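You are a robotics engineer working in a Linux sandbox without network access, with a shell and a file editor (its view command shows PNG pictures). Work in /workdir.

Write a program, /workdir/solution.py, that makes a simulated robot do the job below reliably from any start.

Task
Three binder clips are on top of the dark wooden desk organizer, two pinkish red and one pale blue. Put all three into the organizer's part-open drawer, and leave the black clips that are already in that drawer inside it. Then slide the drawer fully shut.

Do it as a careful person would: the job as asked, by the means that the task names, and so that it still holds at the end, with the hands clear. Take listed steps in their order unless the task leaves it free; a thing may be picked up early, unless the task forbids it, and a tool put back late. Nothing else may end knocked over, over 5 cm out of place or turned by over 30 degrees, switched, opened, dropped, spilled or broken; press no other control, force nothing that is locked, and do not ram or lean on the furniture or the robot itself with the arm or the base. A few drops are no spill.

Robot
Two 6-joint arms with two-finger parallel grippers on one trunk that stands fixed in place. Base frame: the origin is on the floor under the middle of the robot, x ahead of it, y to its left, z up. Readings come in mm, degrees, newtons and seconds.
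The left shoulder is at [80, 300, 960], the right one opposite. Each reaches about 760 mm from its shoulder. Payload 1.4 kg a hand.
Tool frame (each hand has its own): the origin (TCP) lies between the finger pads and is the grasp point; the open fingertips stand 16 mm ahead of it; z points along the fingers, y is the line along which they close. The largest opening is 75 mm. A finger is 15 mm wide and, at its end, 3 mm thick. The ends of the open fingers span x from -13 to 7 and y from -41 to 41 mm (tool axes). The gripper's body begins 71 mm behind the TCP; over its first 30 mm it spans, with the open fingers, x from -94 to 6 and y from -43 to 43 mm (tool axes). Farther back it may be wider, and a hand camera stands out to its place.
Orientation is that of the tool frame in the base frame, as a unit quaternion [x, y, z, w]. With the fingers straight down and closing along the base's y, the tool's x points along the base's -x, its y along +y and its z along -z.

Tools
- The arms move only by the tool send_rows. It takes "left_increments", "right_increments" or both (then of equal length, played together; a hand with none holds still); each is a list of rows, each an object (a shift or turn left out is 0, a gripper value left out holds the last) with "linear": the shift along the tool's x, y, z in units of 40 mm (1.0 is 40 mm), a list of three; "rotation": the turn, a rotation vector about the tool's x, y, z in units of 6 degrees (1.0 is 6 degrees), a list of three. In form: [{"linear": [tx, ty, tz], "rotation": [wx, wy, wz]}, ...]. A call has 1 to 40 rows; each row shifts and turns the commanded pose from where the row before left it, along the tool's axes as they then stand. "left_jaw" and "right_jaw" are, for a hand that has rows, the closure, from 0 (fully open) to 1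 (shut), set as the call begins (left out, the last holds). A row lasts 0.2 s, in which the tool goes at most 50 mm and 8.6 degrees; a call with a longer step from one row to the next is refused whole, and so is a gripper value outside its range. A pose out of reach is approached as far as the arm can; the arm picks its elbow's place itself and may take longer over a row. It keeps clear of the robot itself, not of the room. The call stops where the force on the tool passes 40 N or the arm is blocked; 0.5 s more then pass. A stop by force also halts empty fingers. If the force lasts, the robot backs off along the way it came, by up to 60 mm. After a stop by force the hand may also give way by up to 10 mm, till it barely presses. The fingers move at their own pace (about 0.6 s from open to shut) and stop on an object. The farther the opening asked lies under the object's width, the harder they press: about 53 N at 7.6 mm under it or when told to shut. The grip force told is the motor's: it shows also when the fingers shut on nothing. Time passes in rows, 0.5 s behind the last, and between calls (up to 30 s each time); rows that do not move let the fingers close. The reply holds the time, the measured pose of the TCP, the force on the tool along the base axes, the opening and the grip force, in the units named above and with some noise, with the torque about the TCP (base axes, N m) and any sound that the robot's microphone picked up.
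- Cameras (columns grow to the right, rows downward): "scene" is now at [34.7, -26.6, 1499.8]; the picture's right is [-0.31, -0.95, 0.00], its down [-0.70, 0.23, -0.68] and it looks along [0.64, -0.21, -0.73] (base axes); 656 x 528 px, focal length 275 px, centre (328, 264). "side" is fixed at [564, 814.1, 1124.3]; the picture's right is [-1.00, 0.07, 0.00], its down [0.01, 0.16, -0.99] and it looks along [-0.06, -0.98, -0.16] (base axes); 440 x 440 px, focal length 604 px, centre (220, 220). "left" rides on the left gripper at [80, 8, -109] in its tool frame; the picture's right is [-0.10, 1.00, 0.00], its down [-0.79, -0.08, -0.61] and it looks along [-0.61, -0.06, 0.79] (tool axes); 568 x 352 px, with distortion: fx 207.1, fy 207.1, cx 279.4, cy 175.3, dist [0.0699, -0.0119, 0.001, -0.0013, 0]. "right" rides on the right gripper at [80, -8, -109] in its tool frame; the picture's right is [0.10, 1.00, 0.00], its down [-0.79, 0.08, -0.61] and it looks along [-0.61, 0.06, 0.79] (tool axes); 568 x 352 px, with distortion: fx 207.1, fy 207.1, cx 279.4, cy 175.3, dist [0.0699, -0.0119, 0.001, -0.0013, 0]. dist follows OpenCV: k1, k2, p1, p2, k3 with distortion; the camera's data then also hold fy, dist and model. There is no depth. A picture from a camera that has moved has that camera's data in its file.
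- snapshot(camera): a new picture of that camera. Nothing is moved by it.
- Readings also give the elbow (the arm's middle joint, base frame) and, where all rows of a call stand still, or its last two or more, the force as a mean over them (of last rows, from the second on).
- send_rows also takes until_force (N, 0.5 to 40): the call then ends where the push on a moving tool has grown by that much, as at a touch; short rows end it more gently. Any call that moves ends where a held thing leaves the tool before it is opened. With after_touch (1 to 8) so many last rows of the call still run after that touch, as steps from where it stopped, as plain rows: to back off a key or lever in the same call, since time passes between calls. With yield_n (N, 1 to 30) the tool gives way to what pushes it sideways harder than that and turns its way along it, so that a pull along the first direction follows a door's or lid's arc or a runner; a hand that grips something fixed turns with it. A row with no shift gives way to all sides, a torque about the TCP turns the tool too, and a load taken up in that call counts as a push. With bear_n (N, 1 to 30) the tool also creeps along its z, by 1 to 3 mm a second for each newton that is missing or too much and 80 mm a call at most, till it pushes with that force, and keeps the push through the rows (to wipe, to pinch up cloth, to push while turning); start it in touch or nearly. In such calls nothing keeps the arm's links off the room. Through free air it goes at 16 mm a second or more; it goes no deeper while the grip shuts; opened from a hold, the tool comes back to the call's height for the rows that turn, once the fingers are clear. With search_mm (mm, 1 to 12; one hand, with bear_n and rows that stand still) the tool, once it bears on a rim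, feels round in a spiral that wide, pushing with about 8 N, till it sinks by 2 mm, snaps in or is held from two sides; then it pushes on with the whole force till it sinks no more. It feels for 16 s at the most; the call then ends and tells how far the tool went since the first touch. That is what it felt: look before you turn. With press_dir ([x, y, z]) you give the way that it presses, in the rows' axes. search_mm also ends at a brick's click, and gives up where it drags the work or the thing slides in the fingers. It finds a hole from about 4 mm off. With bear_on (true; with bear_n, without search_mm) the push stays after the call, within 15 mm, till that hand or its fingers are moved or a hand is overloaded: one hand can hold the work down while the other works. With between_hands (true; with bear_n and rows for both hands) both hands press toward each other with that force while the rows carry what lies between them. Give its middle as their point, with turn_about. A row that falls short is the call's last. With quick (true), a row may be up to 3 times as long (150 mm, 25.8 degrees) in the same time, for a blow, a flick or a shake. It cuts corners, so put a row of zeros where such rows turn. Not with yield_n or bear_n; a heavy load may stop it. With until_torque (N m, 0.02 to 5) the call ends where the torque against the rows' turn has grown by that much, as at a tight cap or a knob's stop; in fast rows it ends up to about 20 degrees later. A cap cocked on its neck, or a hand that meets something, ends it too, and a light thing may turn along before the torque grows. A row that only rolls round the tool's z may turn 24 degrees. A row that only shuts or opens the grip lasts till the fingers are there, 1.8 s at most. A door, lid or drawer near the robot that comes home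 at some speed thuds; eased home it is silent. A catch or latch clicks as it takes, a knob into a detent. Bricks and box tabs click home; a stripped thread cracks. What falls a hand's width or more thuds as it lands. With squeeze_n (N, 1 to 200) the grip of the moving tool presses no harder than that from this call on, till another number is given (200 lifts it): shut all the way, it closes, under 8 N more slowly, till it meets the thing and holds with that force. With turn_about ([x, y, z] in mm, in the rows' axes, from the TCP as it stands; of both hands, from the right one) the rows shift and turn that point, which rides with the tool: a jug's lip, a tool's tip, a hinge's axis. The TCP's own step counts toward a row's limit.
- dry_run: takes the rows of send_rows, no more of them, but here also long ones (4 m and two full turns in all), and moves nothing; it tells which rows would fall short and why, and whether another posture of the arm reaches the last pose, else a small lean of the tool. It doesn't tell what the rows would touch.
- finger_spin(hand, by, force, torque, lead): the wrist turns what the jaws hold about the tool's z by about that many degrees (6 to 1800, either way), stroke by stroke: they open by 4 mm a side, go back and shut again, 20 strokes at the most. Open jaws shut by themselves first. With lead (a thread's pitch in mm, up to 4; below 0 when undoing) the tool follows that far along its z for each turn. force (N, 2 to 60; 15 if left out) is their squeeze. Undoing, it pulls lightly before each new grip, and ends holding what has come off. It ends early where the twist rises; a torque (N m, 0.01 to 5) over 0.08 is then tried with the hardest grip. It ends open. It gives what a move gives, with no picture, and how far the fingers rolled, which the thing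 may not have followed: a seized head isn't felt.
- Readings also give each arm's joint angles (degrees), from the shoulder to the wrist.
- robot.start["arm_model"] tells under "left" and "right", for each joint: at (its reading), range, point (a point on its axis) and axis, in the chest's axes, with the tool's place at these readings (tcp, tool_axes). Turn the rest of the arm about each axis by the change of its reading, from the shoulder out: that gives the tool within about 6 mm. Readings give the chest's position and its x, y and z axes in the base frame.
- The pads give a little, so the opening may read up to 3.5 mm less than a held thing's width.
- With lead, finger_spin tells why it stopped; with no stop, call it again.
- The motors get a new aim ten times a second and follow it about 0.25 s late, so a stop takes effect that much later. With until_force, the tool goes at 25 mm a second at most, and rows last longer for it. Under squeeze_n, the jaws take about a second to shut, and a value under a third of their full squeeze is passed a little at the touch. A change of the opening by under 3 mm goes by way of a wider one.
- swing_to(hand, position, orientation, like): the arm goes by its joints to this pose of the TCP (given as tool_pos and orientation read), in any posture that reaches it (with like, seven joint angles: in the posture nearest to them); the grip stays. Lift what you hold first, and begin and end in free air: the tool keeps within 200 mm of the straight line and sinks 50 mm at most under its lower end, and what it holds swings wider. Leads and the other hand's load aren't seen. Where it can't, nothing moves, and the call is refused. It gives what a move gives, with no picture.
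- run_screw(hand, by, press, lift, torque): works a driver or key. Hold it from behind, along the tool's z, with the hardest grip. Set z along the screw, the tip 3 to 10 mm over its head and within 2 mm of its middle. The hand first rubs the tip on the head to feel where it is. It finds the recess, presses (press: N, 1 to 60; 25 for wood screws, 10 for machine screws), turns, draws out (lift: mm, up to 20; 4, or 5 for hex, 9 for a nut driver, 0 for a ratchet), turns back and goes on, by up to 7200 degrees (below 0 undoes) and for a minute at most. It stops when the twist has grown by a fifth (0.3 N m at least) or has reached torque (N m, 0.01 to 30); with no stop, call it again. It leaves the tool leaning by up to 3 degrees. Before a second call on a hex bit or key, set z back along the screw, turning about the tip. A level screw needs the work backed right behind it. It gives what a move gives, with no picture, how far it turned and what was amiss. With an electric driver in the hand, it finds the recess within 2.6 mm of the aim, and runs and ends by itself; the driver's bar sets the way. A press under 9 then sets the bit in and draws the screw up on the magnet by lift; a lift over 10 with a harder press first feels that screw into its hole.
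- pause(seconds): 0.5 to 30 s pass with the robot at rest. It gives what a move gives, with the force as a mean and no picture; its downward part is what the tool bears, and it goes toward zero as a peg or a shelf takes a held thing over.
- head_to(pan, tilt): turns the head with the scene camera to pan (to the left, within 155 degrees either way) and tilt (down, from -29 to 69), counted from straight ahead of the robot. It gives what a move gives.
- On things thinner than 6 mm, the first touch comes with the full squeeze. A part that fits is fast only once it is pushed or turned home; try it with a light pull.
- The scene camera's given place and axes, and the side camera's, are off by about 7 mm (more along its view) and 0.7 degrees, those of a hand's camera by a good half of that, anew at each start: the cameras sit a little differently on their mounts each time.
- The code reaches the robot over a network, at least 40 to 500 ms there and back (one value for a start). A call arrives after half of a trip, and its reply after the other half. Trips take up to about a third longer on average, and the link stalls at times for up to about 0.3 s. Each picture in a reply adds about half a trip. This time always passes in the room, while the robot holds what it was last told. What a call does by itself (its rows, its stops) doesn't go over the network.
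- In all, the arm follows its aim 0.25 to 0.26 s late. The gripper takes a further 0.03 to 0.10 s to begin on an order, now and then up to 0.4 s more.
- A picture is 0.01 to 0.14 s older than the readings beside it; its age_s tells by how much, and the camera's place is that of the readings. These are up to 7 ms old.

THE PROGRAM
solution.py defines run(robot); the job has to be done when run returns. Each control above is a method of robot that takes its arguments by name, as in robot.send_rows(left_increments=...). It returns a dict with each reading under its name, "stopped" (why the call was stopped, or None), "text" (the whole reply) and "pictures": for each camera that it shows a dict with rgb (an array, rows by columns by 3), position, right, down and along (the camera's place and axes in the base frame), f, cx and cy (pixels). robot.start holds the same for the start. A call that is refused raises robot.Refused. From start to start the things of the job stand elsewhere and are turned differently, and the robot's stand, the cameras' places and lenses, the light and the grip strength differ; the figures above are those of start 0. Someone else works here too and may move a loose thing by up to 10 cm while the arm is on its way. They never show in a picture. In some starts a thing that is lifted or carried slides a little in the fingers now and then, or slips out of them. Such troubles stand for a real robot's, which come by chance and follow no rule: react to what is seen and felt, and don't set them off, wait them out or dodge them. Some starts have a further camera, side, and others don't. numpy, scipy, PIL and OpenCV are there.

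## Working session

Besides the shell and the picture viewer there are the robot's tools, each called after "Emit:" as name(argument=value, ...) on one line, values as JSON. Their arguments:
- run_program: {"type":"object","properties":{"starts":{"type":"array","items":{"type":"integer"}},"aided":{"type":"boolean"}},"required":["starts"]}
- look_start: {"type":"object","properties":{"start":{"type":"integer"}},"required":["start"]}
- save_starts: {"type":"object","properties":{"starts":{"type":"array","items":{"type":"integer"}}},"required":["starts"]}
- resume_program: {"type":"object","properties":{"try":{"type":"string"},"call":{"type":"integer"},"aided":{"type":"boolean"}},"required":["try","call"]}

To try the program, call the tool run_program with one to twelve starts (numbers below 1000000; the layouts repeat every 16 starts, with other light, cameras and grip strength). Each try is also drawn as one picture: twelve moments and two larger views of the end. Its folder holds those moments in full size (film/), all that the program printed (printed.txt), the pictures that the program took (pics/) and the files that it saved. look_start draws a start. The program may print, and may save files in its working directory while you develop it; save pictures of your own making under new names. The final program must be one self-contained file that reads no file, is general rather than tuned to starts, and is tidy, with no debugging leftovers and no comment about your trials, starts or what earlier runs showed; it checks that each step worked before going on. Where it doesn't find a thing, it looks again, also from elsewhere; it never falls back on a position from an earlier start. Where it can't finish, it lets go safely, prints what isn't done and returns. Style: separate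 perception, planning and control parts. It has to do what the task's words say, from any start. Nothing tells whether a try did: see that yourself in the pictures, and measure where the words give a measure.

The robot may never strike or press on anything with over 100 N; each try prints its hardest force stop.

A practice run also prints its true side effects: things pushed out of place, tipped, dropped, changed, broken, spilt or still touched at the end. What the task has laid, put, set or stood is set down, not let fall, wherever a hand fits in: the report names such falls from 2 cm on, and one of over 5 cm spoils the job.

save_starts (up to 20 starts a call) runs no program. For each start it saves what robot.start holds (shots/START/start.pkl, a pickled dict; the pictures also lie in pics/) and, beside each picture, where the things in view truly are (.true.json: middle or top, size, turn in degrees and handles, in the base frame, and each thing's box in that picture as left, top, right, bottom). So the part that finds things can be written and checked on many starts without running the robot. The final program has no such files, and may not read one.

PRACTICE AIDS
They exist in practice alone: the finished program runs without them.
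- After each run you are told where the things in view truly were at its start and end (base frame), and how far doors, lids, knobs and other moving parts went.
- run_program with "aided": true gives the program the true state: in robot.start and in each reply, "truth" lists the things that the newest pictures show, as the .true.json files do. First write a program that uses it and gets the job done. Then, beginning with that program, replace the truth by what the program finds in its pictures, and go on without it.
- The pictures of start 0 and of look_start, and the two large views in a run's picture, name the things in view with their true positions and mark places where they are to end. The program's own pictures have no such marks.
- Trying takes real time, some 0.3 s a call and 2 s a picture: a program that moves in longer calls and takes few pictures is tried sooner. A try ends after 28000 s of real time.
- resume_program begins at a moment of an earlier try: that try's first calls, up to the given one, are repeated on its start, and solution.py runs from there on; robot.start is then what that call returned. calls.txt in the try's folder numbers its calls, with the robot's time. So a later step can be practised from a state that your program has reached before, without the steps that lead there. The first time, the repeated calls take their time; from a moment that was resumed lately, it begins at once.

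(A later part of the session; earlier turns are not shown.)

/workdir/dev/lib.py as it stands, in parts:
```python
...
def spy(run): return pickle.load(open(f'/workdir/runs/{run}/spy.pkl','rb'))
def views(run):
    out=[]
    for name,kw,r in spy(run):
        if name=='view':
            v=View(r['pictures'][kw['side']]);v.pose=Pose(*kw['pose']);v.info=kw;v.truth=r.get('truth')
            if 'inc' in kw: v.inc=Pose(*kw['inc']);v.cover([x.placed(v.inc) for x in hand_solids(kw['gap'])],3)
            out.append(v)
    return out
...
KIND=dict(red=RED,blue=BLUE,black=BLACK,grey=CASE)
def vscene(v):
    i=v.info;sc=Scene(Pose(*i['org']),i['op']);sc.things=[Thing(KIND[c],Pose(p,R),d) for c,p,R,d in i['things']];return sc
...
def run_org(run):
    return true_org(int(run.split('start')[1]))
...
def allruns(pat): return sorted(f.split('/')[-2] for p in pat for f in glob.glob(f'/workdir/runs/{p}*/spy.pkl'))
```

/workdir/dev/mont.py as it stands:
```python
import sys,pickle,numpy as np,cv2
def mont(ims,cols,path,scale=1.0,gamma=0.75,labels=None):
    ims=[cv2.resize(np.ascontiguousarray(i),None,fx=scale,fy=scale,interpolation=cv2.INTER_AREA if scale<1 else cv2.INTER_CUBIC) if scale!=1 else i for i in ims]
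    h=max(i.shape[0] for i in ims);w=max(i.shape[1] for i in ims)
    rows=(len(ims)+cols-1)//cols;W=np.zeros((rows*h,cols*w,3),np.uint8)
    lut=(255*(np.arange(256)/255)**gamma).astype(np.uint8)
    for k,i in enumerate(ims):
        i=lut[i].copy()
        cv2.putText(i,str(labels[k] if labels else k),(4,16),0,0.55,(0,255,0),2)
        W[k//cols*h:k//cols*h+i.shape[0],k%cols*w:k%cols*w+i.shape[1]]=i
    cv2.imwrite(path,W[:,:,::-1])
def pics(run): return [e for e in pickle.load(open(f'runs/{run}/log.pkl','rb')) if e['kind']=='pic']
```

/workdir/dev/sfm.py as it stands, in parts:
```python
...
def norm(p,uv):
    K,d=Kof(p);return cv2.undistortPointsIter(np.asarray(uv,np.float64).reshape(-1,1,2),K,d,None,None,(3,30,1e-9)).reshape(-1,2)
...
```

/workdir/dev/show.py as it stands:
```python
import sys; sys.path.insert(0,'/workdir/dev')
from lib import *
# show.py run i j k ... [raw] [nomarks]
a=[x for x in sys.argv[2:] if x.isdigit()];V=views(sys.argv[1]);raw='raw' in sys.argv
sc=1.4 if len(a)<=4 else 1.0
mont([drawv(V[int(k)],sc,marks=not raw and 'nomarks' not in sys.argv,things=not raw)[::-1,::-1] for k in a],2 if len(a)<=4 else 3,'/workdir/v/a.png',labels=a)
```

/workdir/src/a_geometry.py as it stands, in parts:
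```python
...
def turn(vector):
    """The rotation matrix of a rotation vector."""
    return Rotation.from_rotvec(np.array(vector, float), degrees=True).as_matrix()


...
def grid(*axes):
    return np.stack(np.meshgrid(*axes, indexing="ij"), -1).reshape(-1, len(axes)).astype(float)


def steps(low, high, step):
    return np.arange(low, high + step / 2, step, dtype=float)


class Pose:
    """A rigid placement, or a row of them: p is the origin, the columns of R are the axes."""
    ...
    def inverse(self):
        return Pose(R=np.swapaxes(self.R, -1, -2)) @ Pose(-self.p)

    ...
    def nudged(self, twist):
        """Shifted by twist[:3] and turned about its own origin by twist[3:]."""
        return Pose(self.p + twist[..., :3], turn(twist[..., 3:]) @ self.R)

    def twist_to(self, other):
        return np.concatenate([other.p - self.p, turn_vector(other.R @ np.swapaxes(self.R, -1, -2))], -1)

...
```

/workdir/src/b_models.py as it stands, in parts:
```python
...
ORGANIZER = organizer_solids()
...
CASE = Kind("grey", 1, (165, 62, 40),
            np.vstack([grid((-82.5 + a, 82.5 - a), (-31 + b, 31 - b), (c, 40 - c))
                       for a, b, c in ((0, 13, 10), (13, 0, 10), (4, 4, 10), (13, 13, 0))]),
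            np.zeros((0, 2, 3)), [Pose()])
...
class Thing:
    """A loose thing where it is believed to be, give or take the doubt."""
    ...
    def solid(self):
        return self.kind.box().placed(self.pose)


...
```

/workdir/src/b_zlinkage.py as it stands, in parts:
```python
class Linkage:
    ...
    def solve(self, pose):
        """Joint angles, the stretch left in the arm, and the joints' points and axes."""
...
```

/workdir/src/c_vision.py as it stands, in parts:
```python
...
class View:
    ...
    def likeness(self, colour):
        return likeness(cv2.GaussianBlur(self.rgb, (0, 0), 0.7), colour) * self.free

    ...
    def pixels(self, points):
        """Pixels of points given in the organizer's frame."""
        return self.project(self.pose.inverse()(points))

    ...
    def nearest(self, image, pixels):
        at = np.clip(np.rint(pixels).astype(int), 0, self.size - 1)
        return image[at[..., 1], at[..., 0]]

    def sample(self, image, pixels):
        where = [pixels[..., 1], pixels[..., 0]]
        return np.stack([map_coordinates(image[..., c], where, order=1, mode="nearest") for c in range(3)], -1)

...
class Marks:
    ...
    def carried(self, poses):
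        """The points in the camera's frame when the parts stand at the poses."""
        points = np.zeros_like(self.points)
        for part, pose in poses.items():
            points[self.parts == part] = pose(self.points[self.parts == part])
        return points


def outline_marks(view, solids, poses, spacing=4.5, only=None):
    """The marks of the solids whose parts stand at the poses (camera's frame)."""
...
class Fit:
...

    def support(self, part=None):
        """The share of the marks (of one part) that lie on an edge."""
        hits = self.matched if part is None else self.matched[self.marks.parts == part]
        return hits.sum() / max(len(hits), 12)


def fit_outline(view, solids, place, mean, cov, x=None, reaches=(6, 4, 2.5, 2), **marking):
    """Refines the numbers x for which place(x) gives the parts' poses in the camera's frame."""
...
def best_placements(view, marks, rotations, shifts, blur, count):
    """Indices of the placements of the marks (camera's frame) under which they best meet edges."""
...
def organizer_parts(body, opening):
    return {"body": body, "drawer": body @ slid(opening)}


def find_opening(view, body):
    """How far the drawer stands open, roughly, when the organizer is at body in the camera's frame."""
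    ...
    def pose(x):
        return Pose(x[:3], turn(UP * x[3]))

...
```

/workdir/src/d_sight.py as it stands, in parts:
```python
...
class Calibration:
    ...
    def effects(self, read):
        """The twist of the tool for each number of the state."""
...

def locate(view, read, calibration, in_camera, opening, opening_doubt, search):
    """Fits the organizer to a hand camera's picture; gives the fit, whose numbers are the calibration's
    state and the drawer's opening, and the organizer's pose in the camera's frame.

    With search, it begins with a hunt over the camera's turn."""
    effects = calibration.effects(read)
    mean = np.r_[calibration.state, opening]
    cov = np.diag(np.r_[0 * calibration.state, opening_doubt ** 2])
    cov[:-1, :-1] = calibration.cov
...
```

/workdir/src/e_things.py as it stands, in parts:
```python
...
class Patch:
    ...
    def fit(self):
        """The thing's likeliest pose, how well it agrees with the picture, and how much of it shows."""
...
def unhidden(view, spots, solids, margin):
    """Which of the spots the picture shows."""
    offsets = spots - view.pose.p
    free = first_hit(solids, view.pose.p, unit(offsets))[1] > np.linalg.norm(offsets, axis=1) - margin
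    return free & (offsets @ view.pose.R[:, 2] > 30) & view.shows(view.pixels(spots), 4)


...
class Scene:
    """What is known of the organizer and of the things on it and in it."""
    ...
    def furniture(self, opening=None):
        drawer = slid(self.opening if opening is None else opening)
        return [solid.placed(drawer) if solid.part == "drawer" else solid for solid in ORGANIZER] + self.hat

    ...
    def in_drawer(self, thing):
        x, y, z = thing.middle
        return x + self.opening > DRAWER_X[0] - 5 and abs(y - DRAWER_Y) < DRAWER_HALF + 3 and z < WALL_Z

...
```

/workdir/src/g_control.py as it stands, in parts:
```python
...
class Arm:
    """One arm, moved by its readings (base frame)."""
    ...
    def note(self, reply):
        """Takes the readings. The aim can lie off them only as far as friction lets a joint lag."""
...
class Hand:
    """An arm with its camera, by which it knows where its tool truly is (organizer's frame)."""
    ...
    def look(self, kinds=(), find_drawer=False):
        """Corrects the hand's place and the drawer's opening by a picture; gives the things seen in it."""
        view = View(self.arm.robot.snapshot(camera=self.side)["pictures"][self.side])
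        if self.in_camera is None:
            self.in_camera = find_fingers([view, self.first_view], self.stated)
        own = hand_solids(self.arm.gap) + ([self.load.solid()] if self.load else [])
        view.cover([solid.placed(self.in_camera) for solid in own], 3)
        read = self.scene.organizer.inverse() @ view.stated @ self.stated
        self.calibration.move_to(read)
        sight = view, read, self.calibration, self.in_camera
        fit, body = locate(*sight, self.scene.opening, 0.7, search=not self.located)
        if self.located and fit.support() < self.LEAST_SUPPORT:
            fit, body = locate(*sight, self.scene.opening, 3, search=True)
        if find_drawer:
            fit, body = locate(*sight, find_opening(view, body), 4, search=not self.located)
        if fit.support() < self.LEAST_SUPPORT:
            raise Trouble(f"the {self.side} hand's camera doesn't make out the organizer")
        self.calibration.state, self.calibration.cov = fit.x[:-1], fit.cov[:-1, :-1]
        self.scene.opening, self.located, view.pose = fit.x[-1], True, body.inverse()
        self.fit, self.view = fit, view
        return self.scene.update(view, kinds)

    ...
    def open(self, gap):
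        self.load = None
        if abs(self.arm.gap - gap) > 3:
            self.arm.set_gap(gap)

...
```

```bash
cd /workdir && cat dev/lag.py && cat > /tmp/c1.py <<'E'
import sys; sys.path.insert(0,'/workdir/dev')
from lib import *
# colours of clips inside the drawer
for run in allruns(['010','011']):
    O=run_org(run);V=views(run)
    print(run,[t for t in V[-5].truth if t['name']=='binder clip'][0] if run.endswith('start0') else '')
    for k,v in enumerate(V):
        sc=vscene(v)
        if sc.opening<60: continue
        out=[]
        for t in sc.things:
            if t.kind is CASE or not sc.in_drawer(t): continue
            inner=t.pose(0.5*t.kind.corners+0.5*t.kind.corners.mean(0))
            if unhidden(v,inner,sc.furniture()+[o.solid() for o in sc.things if np.linalg.norm(o.middle-t.middle)>15],3).mean()<0.8 or np.linalg.norm(t.middle-v.pose.p)>330: continue
            px=v.pixels(inner);c=np.median(v.sample(cv2.GaussianBlur(v.rgb,(0,0),1),px),0)
            out.append('%s(%d)%s %.1f/%.1f'%(t.kind.colour[:3],t.pose.p[1],c.round().astype(int),v.nearest(v.likeness(t.kind.colour),px).mean(),v.nearest(v.likeness('black'),px).mean()))
        if any(o.startswith('blu') for o in out) and k%2==0: print(' ',k,v.info['side'][0],*out[-5:])
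E
python3 /tmp/c1.py | cut -c1-220 | head -50
```

```text
import sys; sys.path.insert(0,'/workdir/dev')
from lib import *
def lags(run):
    L=spy(run);st=L[0][2];out={}
    for h in ('left','right'):
        lk=Linkage(st,h,Pose());aim=tool_reading(st,h);rows=[];q=lk.joints(aim);qa=q
        for name,kw,r in L[1:]:
            if name!='send_rows' or h+'_increments' not in kw or not isinstance(r,dict): continue
            A=[qa]
            for x in kw[h+'_increments']:
                aim=aim@Pose(np.array(x['linear'])*40,turn(np.array(x['rotation'])*6));A.append(lk.joints(aim))
            if r['stopped']: aim=tool_reading(r,h)
            qn=lk.joints(tool_reading(r,h));qa=lk.joints(aim)
            rows.append((np.array(A),q,qn,kw.get(h+'_jaw')));q=qn
        out[h]=rows
    return out
if __name__=='__main__':
  for h,rows in lags(sys.argv[1]).items():
    print(h)
    for A,q,qn,jaw in rows:
        if jaw is None: print('n%2d'%(len(A)-1),'last',A[-1]-A[-2],'moved',(qn-q).round(1),'lag',A[-1]-qn)
010_start0 {'name': 'binder clip', 'centre': [555.0, -163.0, 784.0], 'size': [41.0, 22.0, 36.0], 'yaw': -23.0, 'tilt': 0, 'foot_top_z': [766.0, 802.0]}
  18 r bla(-180)[17  7  3] 1.0/1.0 red(-141)[65  6  2] 1.0/0.0 red(-225)[49  7  1] 0.4/0.2 blu(-94)[23 11 12] 0.2/0.7 bla(-96)[13  9 12] 1.0/1.0
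011_start20 
  36 r bla(-119)[42 28 20] 1.0/1.0 bla(-180)[31 17 10] 1.0/1.0 blu(-125)[33 31 44] 1.0/1.0 bla(-126)[31 29 38] 1.0/1.0 bla(-228)[53 26 18] 0.7/0.7
  38 r bla(-180)[34 18  9] 1.0/1.0 blu(-125)[39 29 39] 0.7/1.0 bla(-122)[43 26 36] 1.0/1.0
  42 r red(-52)[107  21  11] 1.0/0.0 bla(-119)[35 19 10] 1.0/1.0 bla(-180)[39 19  8] 1.0/1.0 blu(-123)[31 27 34] 0.7/1.0 bla(-121)[35 25 36] 1.0/1.0
011_start21 
011_start23 
  24 r bla(-60)[28 17 12] 1.0/1.0 blu(-244)[21 12 14] 0.3/1.0 red(-85)[50  4  1] 0.9/0.0 red(-131)[66  8  2] 0.8/0.1 bla(-243)[11  8 14] 1.0/1.0
011_start26 
  28 r bla(-179)[20  8  4] 1.0/1.0 blu(-96)[17 14 24] 0.8/1.0 red(-234)[46  6  1] 0.6/0.0 red(-143)[59  7  3] 1.0/0.0 bla(-94)[18 15 25] 1.0/1.0
```

```bash
cd /workdir && cp -r src /tmp/src_ctx3 && cat > dev/replay.py <<'E'
import sys; sys.path.insert(0,'/workdir/dev')
from lib import *
class Fake:
    def __init__(s,st): s.start=st;s.reply=None
    def snapshot(s,camera): return s.reply
def replay(run,upto=999,kinds=()):
    """re-runs the looks of a logged run; yields (k, hand, logged info, truth)"""
    L=spy(run);fk=Fake(L[0][2]);E=[e for e in L if e[0]=='view'];i=E[0][1]
    sc=Scene(Pose(*i['org']),i['op']);H={h:Hand(Arm(fk,h),sc) for h in ('left','right')}
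    for k,(_,i,r) in enumerate(E[:upto]):
        h=H[i['side']];fk.reply=r;h.arm.note(r);h.load=None if not i['load'] else Thing(KIND[i['load'][0]],Pose(*i['load'][1:]))
        if abs(sc.opening-i['op'])>15 and i['op']<60: sc.opening=i['op']
        t=time.process_time()
        try: seen=h.look(kinds)
        except Trouble as e: print(k,e);continue
        yield k,h,i,r.get('truth'),time.process_time()-t
if __name__=='__main__':
    for k,h,i,tr,t in replay(sys.argv[1],int(sys.argv[2])):
        print(k,h.side[0],'sup %.2f (was %.2f) drawer %.2f/%d op %.1f (%.1f)'%(h.fit.support(),i['support'],h.fit.support('drawer'),(h.fit.marks.parts=='drawer').sum(),h.scene.opening,i['op']),'diff',h.pose.p-i['tool'][0],'%.1fs'%t)
E
python3 dev/replay.py 011_start20 14; grep -n "^V\|TROUBLE\|setting" runs/011_start20/trace.txt | cut -c1-150 | head -30
```

```text
3:V0 right [-247.1 -147.8  155. ] h4 t20 sup 0.78/282 op 80.5 corr [-14.4   0.8   4.1] | gre[ -49 -128    0] y92 d3.8, bla[ -71 -120  -74] y132 d3.2, 
5:V1 right [-179.  -178.9   77.3] h60 t14 sup 0.59/203 op 80.3 corr [-4.5 -1.9  5.7] | bla[ -90 -182  -74] y-7 d2.6, bla[-89 -58 -74] y92 d2.9, bla[ -
8:V2 left [-214.5  196.8  155.3] h-7 t18 sup 0.67/260 op 79.9 corr [-0.9 14.4 -4.1] | gre[-52 -90   0] y94 d2.9, bla[ -96 -166  -74] y167 d3.4, bla[ -
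14:V3 right [-89.  103.9  87.6] h30 t57 sup 0.86/133 op 79.9 corr [ 1.6 -1.4 -9.7] | red[-80 101   0] y124 d1.9, red[-6 88  0] y79 d2.6, blu[ 29 243  
17:V4 right [-89.9  96.5  52.5] h34 t57 sup 0.82/201 op 79.9 corr [-1.6  2.2 -1.5] | 
21:  setting [-117.4 -244.7  -34.3] h-3 t45 clear 5.3 fall 3.0
23:V5 right [-144.5 -244.6   38.9] h-3 t44 sup 0.62/217 op 79.6 corr [-1.8 -0.5 -0.6] | gre[-52 -90   0] y94 d2.9, bla[ -41 -112  -74] y95 d3.4, bla[ 
24:  setting [-117.4 -244.7  -34.3] h-3 t45 clear 5.2 fall 3.0
26:V6 right [-126.6 -243.2   -5.7] h-3 t45 sup 0.51/241 op 79.5 corr [-0.3  0.5 -0.8] | 
30:V7 right [-144.9 -245.2   52.3] h-3 t44 sup 0.59/190 op 79.6 corr [ 0.2 -2.8 -0.7] | blu[ -75 -278    0] y83 d5.2
35:V8 right [ -94.7 -276.7   96.9] h-7 t35 sup 0.49/94 op 79.6 corr [-2.2 -0.5 -2.1] | gre[ -46 -106    0] y88 d3.2, bla[ -70 -120  -74] y134 d3.7, bl
43:V9 left [-14.3  92.7  96.7] h-11 t55 sup 0.44/61 op 79.6 corr [2.  2.5 0.8] | red[-4 91  0] y77 d1.7
46:V10 left [-14.7  93.9  60.4] h-13 t55 sup 0.75/55 op 79.6 corr [-0.9 -0.   4.6] | 
52:  setting [-119.2  -54.1  -36. ] h-6 t45 clear 2.2 fall 3.0
54:V11 left [-150.5  -58.    40.7] h-5 t46 sup 0.70/344 op 79.7 corr [-8.4 -5.5  2.2] | bla[-38 -70 -74] y90 d3.3, bla[-38 -37 -74] y91 d3.6, bla[ -38
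55:  setting [-119.2  -54.1  -36. ] h-6 t45 clear 2.2 fall 3.0
57:V12 left [-129.7  -55.8   -3.2] h-6 t46 sup 0.64/305 op 79.5 corr [-2.1 -2.3  0.1] | 
64:V13 left [-151.   -43.1   25.1] h-3 t38 sup 0.44/376 op 79.3 corr [-3.7  1.3  0.1] | 
69:V14 left [ 18.9 253.4  69.8] h-44 t63 sup 0.60/53 op 79.3 corr [-1.6  1.6  4.8] | blu[ 34 244   0] y35 d3.9
72:V15 left [ 18.9 255.5  49.1] h-40 t65 sup 0.43/54 op 79.3 corr [-0.2 -1.   0.8] | 
78:  setting [-71.7  68.3  38.5] h-51 t60 clear 14.0 fall 3.0
80:V16 left [-68.9  67.9 105.6] h-51 t60 sup 0.40/67 op 79.4 corr [ 3.1 -0.2 -2.5] | gre[ -46 -106    0] y88 d3.2, bla[ -96 -115  -74] y133 d3.6, bla[
81:  setting [-71.7  68.3  38.5] h-51 t60 clear 14.0 fall 3.0
83:V17 left [-76.   69.3  68.3] h-51 t60 sup 0.56/102 op 79.5 corr [-3.3  1.2  2.2] | 
87:V18 left [-71.8  68.6 117.7] h-51 t60 sup 0.30/63 op 79.3 corr [-1.1 -0.1 -3.3] | 
93:V19 right [-71.3  57.5  92.7] h39 t55 sup 0.78/128 op 79.3 corr [ 1.8  0.2 -2. ] | blu[-59  57   0] y43 d1.6
96:V20 right [-67.7  53.5  61.5] h38 t55 sup 0.80/156 op 79.3 corr [-1.7  2.2  0.4] | 
99:  setting [-128.4 -134.7  -27.1] h-3 t40 clear 4.4 fall 8.0
102:  setting [-69.2  17.5  36.5] h15 t55 clear 14.0 fall 3.0
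104:V21 right [-66.8  16.9 111.5] h15 t56 sup 0.73/84 op 79.3 corr [ 1.2 -1.7 -2.4] | blu[-63 -79  40] y97 d4.4Traceback (most recent call last):
  File "/workdir/dev/replay.py", line 18, in <module>
    for k,h,i,tr,t in replay(sys.argv[1],int(sys.argv[2])):
                      ~~~~~~^^^^^^^^^^^^^^^^^^^^^^^^^^^^^^
  File "/workdir/dev/replay.py", line 11, in replay
    h=H[i['side']];fk.reply=r;h.arm.note(r);h.load=None if not i['load'] else Thing(KIND[i['load'][0]],Pose(*i['load'][1:]))
                              ~~~~~~~~~~^^^
  File "<string>", line 1384, in note
  File "<string>", line 1368, in tool_reading
KeyError: 'right_tool_pos'
```

```bash
cd /workdir && python3 - <<'E'
import re
s=open('dev/replay.py').read()
s=s.replace("E=[e for e in L if e[0]=='view'];i=E[0][1]","E=[];last=L[0][2]\n    for e in L:\n        if e[0]=='send_rows' and isinstance(e[2],dict): last=e[2]\n        if e[0]=='view': E.append((last,*e[1:]))\n    i=E[0][1]")
s=s.replace("for k,(_,i,r) in","for k,(last,i,r) in").replace("h.arm.note(r)","h.arm.note(last)")
open('dev/replay.py','w').write(s)
E
python3 dev/replay.py 011_start20 5; python3 dev/show.py 011_start20 2 9 10 16
```

```text
0 r sup 0.78 (was 0.78) drawer 0.93/125 op 80.5 (80.5) diff [-0.13  0.11  0.07] 2.8s
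1 r sup 0.58 (was 0.59) drawer 0.86/114 op 80.3 (80.3) diff [0.   0.01 0.32] 0.2s
2 l sup 0.67 (was 0.67) drawer 0.62/61 op 79.9 (79.9) diff [-0.06 -0.03  0.02] 2.6s
3 r sup 0.86 (was 0.86) drawer 0.00/0 op 79.9 (79.9) diff [-0.01  0.11  0.01] 2.1s
4 r sup 0.82 (was 0.82) drawer 0.00/0 op 79.9 (79.9) diff [ 0.02  0.01 -0.01] 0.2s
```

View /workdir/v/a.png

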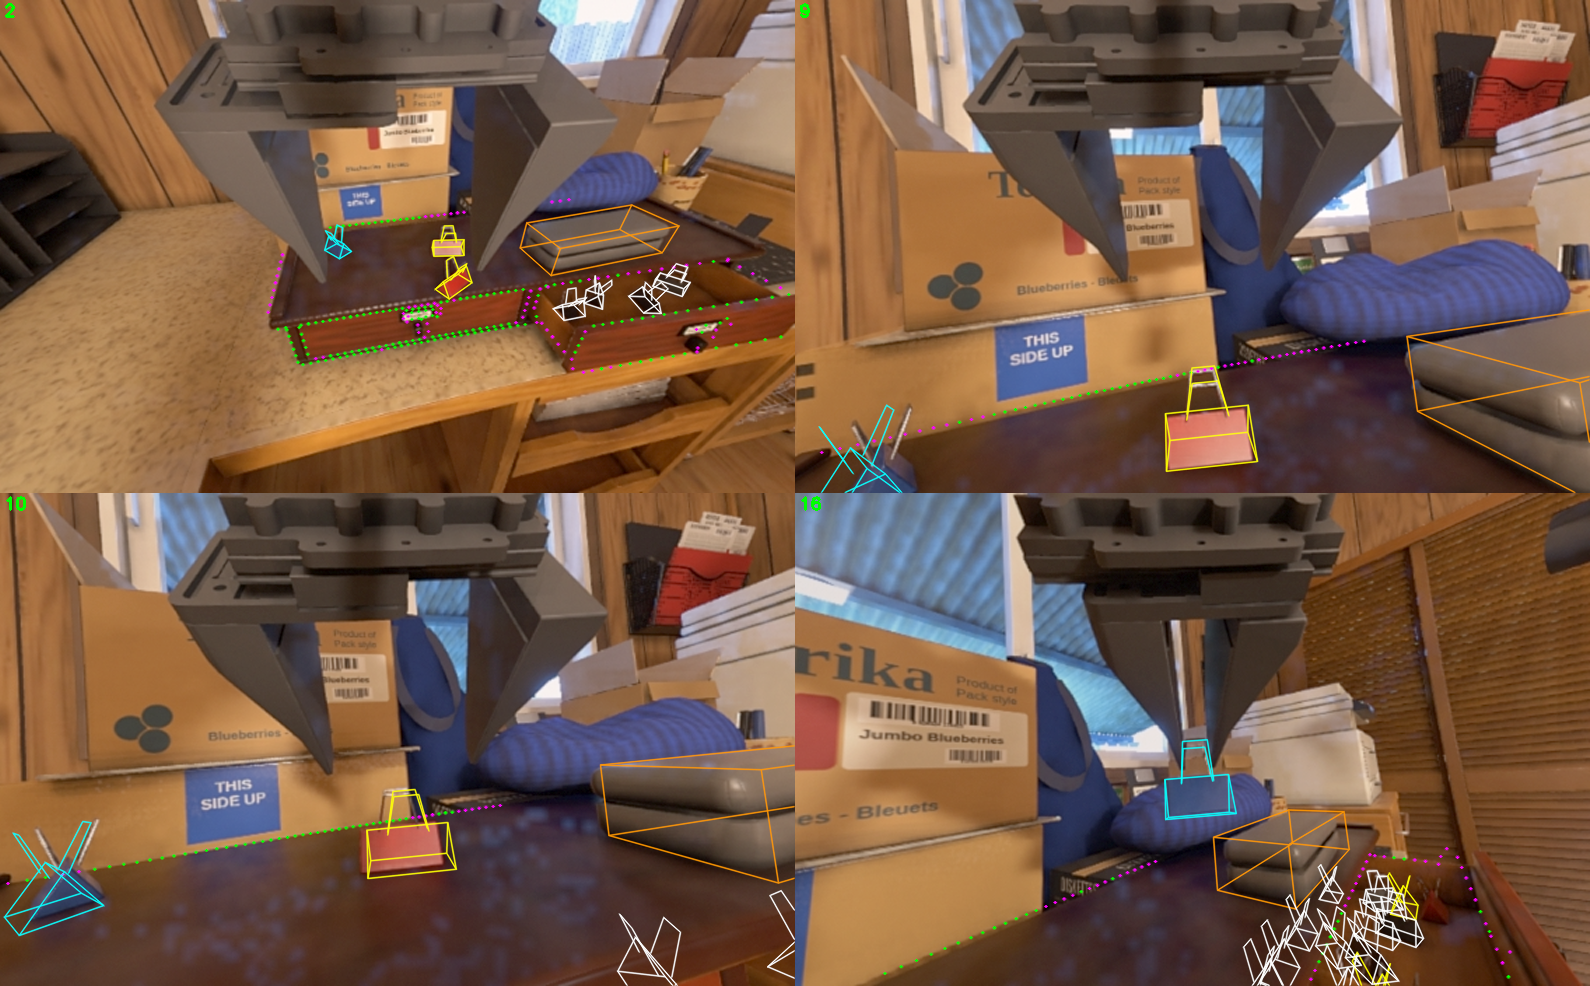

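```bash
cd /workdir && python3 - <<'E'
s=open('src/d_sight.py').read()
i=s.index("def locate(")
s=s[:i]+'''class Locator:
    """Fits the organizer to a hand camera's picture. A fit's numbers are the calibration's state
    and the drawer's opening."""

    def __init__(self, view, read, calibration, in_camera):
        self.view, self.read, self.calibration, self.in_camera = view, read, calibration, in_camera
        self.effects = calibration.effects(read)

    def place(self, x):
        return organizer_parts(self.in_camera @ self.read.nudged(self.effects @ x[:-1]).inverse(), x[-1])

    def refine(self, x, opening_doubt, reaches):
        cov = np.diag(np.r_[0 * self.calibration.state, opening_doubt ** 2])
        cov[:-1, :-1] = self.calibration.cov
        return fit_outline(self.view, ORGANIZER, self.place, np.r_[self.calibration.state, x[-1]], cov, x, reaches)

    def merit(self, fit):
        """The evidence for the fit, less what speaks against such a change of the calibration."""
        change = fit.x[:-1] - self.calibration.state
        return 0.3 * (fit.matched.sum() - 0.5 * len(fit.marks)) - 0.5 * change @ np.linalg.solve(self.calibration.cov, change)

    def hunt(self, x, moves, blur, count):
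        """The numbers for those of the moves (camera's frame) that best bring the model from x onto edges."""
        view, poses = self.view, self.place(x)
        marks = outline_marks(view, ORGANIZER, poses)
        marks = replace(marks, points=marks.carried(poses))
        marks = marks[(np.abs(marks.pixels - view.centre) < view.size / 2 + 30).all(1)]
        spread = self.calibration.cov @ self.effects.T
        gain = spread @ np.linalg.inv(self.effects @ spread)
        for k in best_placements(view, marks, moves.R, moves.p, blur, count) if len(marks) else []:
            tool = (moves[k] @ poses["body"]).inverse() @ self.in_camera
            yield x + np.r_[gain @ (self.read.twist_to(tool) - self.effects @ x[:-1]), 0]

    def fit(self, opening, lost):
        """The best fit near what the calibration gives; if that is lost, the camera's turn is searched too."""
        x = np.r_[self.calibration.state, opening]
        fits = [self.refine(x, 0.7, (6, 4, 2.5, 2))]
        if lost:
            turns = turn(grid(steps(-11, 11, 1), steps(-11, 11, 1), steps(-10.5, 10.5, 1.5)))
            fits += [self.refine(start, 0.7, (9, 7, 6, 4, 3, 2, 2))
                     for start in self.hunt(x, Pose(0 * turns[:, 0], turns), 2.0, 5)]
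        x = max(fits, key=self.merit).x
        body = self.place(x)["body"]
        shifts = Pose().nudged(grid(steps(-6, 6, 3), steps(-18, 18, 2), steps(-6, 6, 3), [0], [0], (-1.5, 0, 1.5)))
        fits += [self.refine(np.r_[start[:-1], opening], 0.7, (3, 2.5, 2, 2))
                 for start in self.hunt(x, body @ shifts @ body.inverse(), 1.2, 3)]
        best = max(fits, key=self.merit)
        if best.count("drawer") > 25 and best.support("drawer") < 0.45:
            found = find_opening(self.view, self.place(best.x)["body"])
            best = max(best, self.refine(np.r_[best.x[:-1], found], 4, (6, 4, 2.5, 2)), key=self.merit)
        return best
'''
open('src/d_sight.py','w').write(s)
s=open('src/c_vision.py').read()
s=s.replace('''    def support(self, part=None):''','''    def count(self, part):
        return (self.marks.parts == part).sum()

    def support(self, part=None):''')
open('src/c_vision.py','w').write(s)
s=open('src/g_control.py').read()
a=s.index("        sight = view, read");b=s.index("        if fit.support() < self.LEAST_SUPPORT:\n            raise")
s=s[:a]+'''        locator = Locator(view, read, self.calibration, self.in_camera)
        fit = locator.fit(self.scene.opening, lost=not self.located)
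        if self.located and fit.support() < self.LEAST_SUPPORT:
            fit = locator.fit(self.scene.opening, lost=True)
        body = locator.place(fit.x)["body"]
'''+s[b:]
open('src/g_control.py','w').write(s)
E
cat > /tmp/r1.py <<'E'
import sys; sys.path.insert(0,'/workdir/dev')
from replay import *
from multiprocessing import Pool
def one(run):
    out=[];S=[]
    for k,h,i,tr,t in replay(run):
        d=h.pose.p-i['tool'][0];s=h.fit.support();S.append((s,i['support'],t))
        if np.abs(d).max()>3.5 or abs(s-i['support'])>.12 or abs(h.scene.opening-i['op'])>2: out.append('%d%s %.2f(%.2f)/%d op%.0f(%.0f) %s'%(k,h.side[0],s,i['support'],len(h.fit.marks),h.scene.opening,i['op'],d.round().astype(int)))
    return run+' '+str(np.mean(S,0))+' | '+'; '.join(out)
for o in Pool(2).map(one,allruns(sys.argv[1:])): print(o)
E
OMP_NUM_THREADS=1 python3 /tmp/r1.py 010 011
```

```text
010_start0 [0.67 0.65 1.28] | 4l 0.81(0.37)/139 op80(80) [3 0 0]
011_start20 [0.64 0.61 1.19] | 2l 0.83(0.67)/261 op80(80) [-15  -8   8]; 9l 0.57(0.44)/60 op80(80) [-15  -5   6]; 10l 0.77(0.75)/62 op80(80) [-12  -7   1]; 13l 0.74(0.44)/348 op11(79) [ 0 -1  0]; 14l 0.62(0.60)/50 op11(79) [-3  0  0]; 15l 0.47(0.43)/57 op11(79) [-3 -1 -1]; 16l 0.37(0.40)/68 op11(79) [-1  1  0]; 17l 0.55(0.56)/117 op107(79) [0 1 0]; 18l 0.45(0.30)/71 op107(79) [-2  1  0]; 19r 0.78(0.78)/128 op107(79) [0 0 0]; 20r 0.79(0.80)/156 op107(79) [0 0 0]; 21r 0.70(0.73)/84 op107(79) [0 0 0]; 22r 0.82(0.82)/130 op107(79) [0 0 0]; 23r 0.69(0.69)/84 op107(79) [0 0 0]; 24l 0.54(0.45)/131 op108(79) [ 1 -1 -1]; 25l 0.40(0.37)/77 op108(86) [-1  0  2]; 26l 0.47(0.39)/94 op108(86) [ 0 -1 -1]; 27l 0.40(0.42)/85 op108(86) [-3  0  0]; 28l 0.54(0.49)/118 op107(86) [0 0 0]; 29l 0.41(0.32)/76 op107(86) [-1  0  0]; 30r 0.75(0.75)/126 op107(86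) [0 0 0]; 31r 0.82(0.82)/154 op107(86) [0 0 0]; 32r 0.51(0.46)/210 op107(105) [-4 -1  0]; 33r 0.59(0.61)/339 op107(104) [-3  0  0]; 39l 0.76(0.70)/270 op107(107) [-4 -2  1]
011_start21 [0.64 0.64 1.55] | 
011_start23 [0.67 0.65 1.34] | 15l 0.51(0.49)/71 op69(83) [-2 -3  2]; 16l 0.34(0.34)/87 op69(83) [-1 -5  1]; 17l 0.55(0.41)/56 op69(83) [-2 -4  3]; 18r 0.70(0.70)/172 op69(83) [0 0 0]; 19r 0.80(0.80)/237 op69(83) [0 0 0]
011_start26 [0.69 0.68 1.11] | 15r 0.54(0.32)/196 op81(81) [ 1  7 -1]
```

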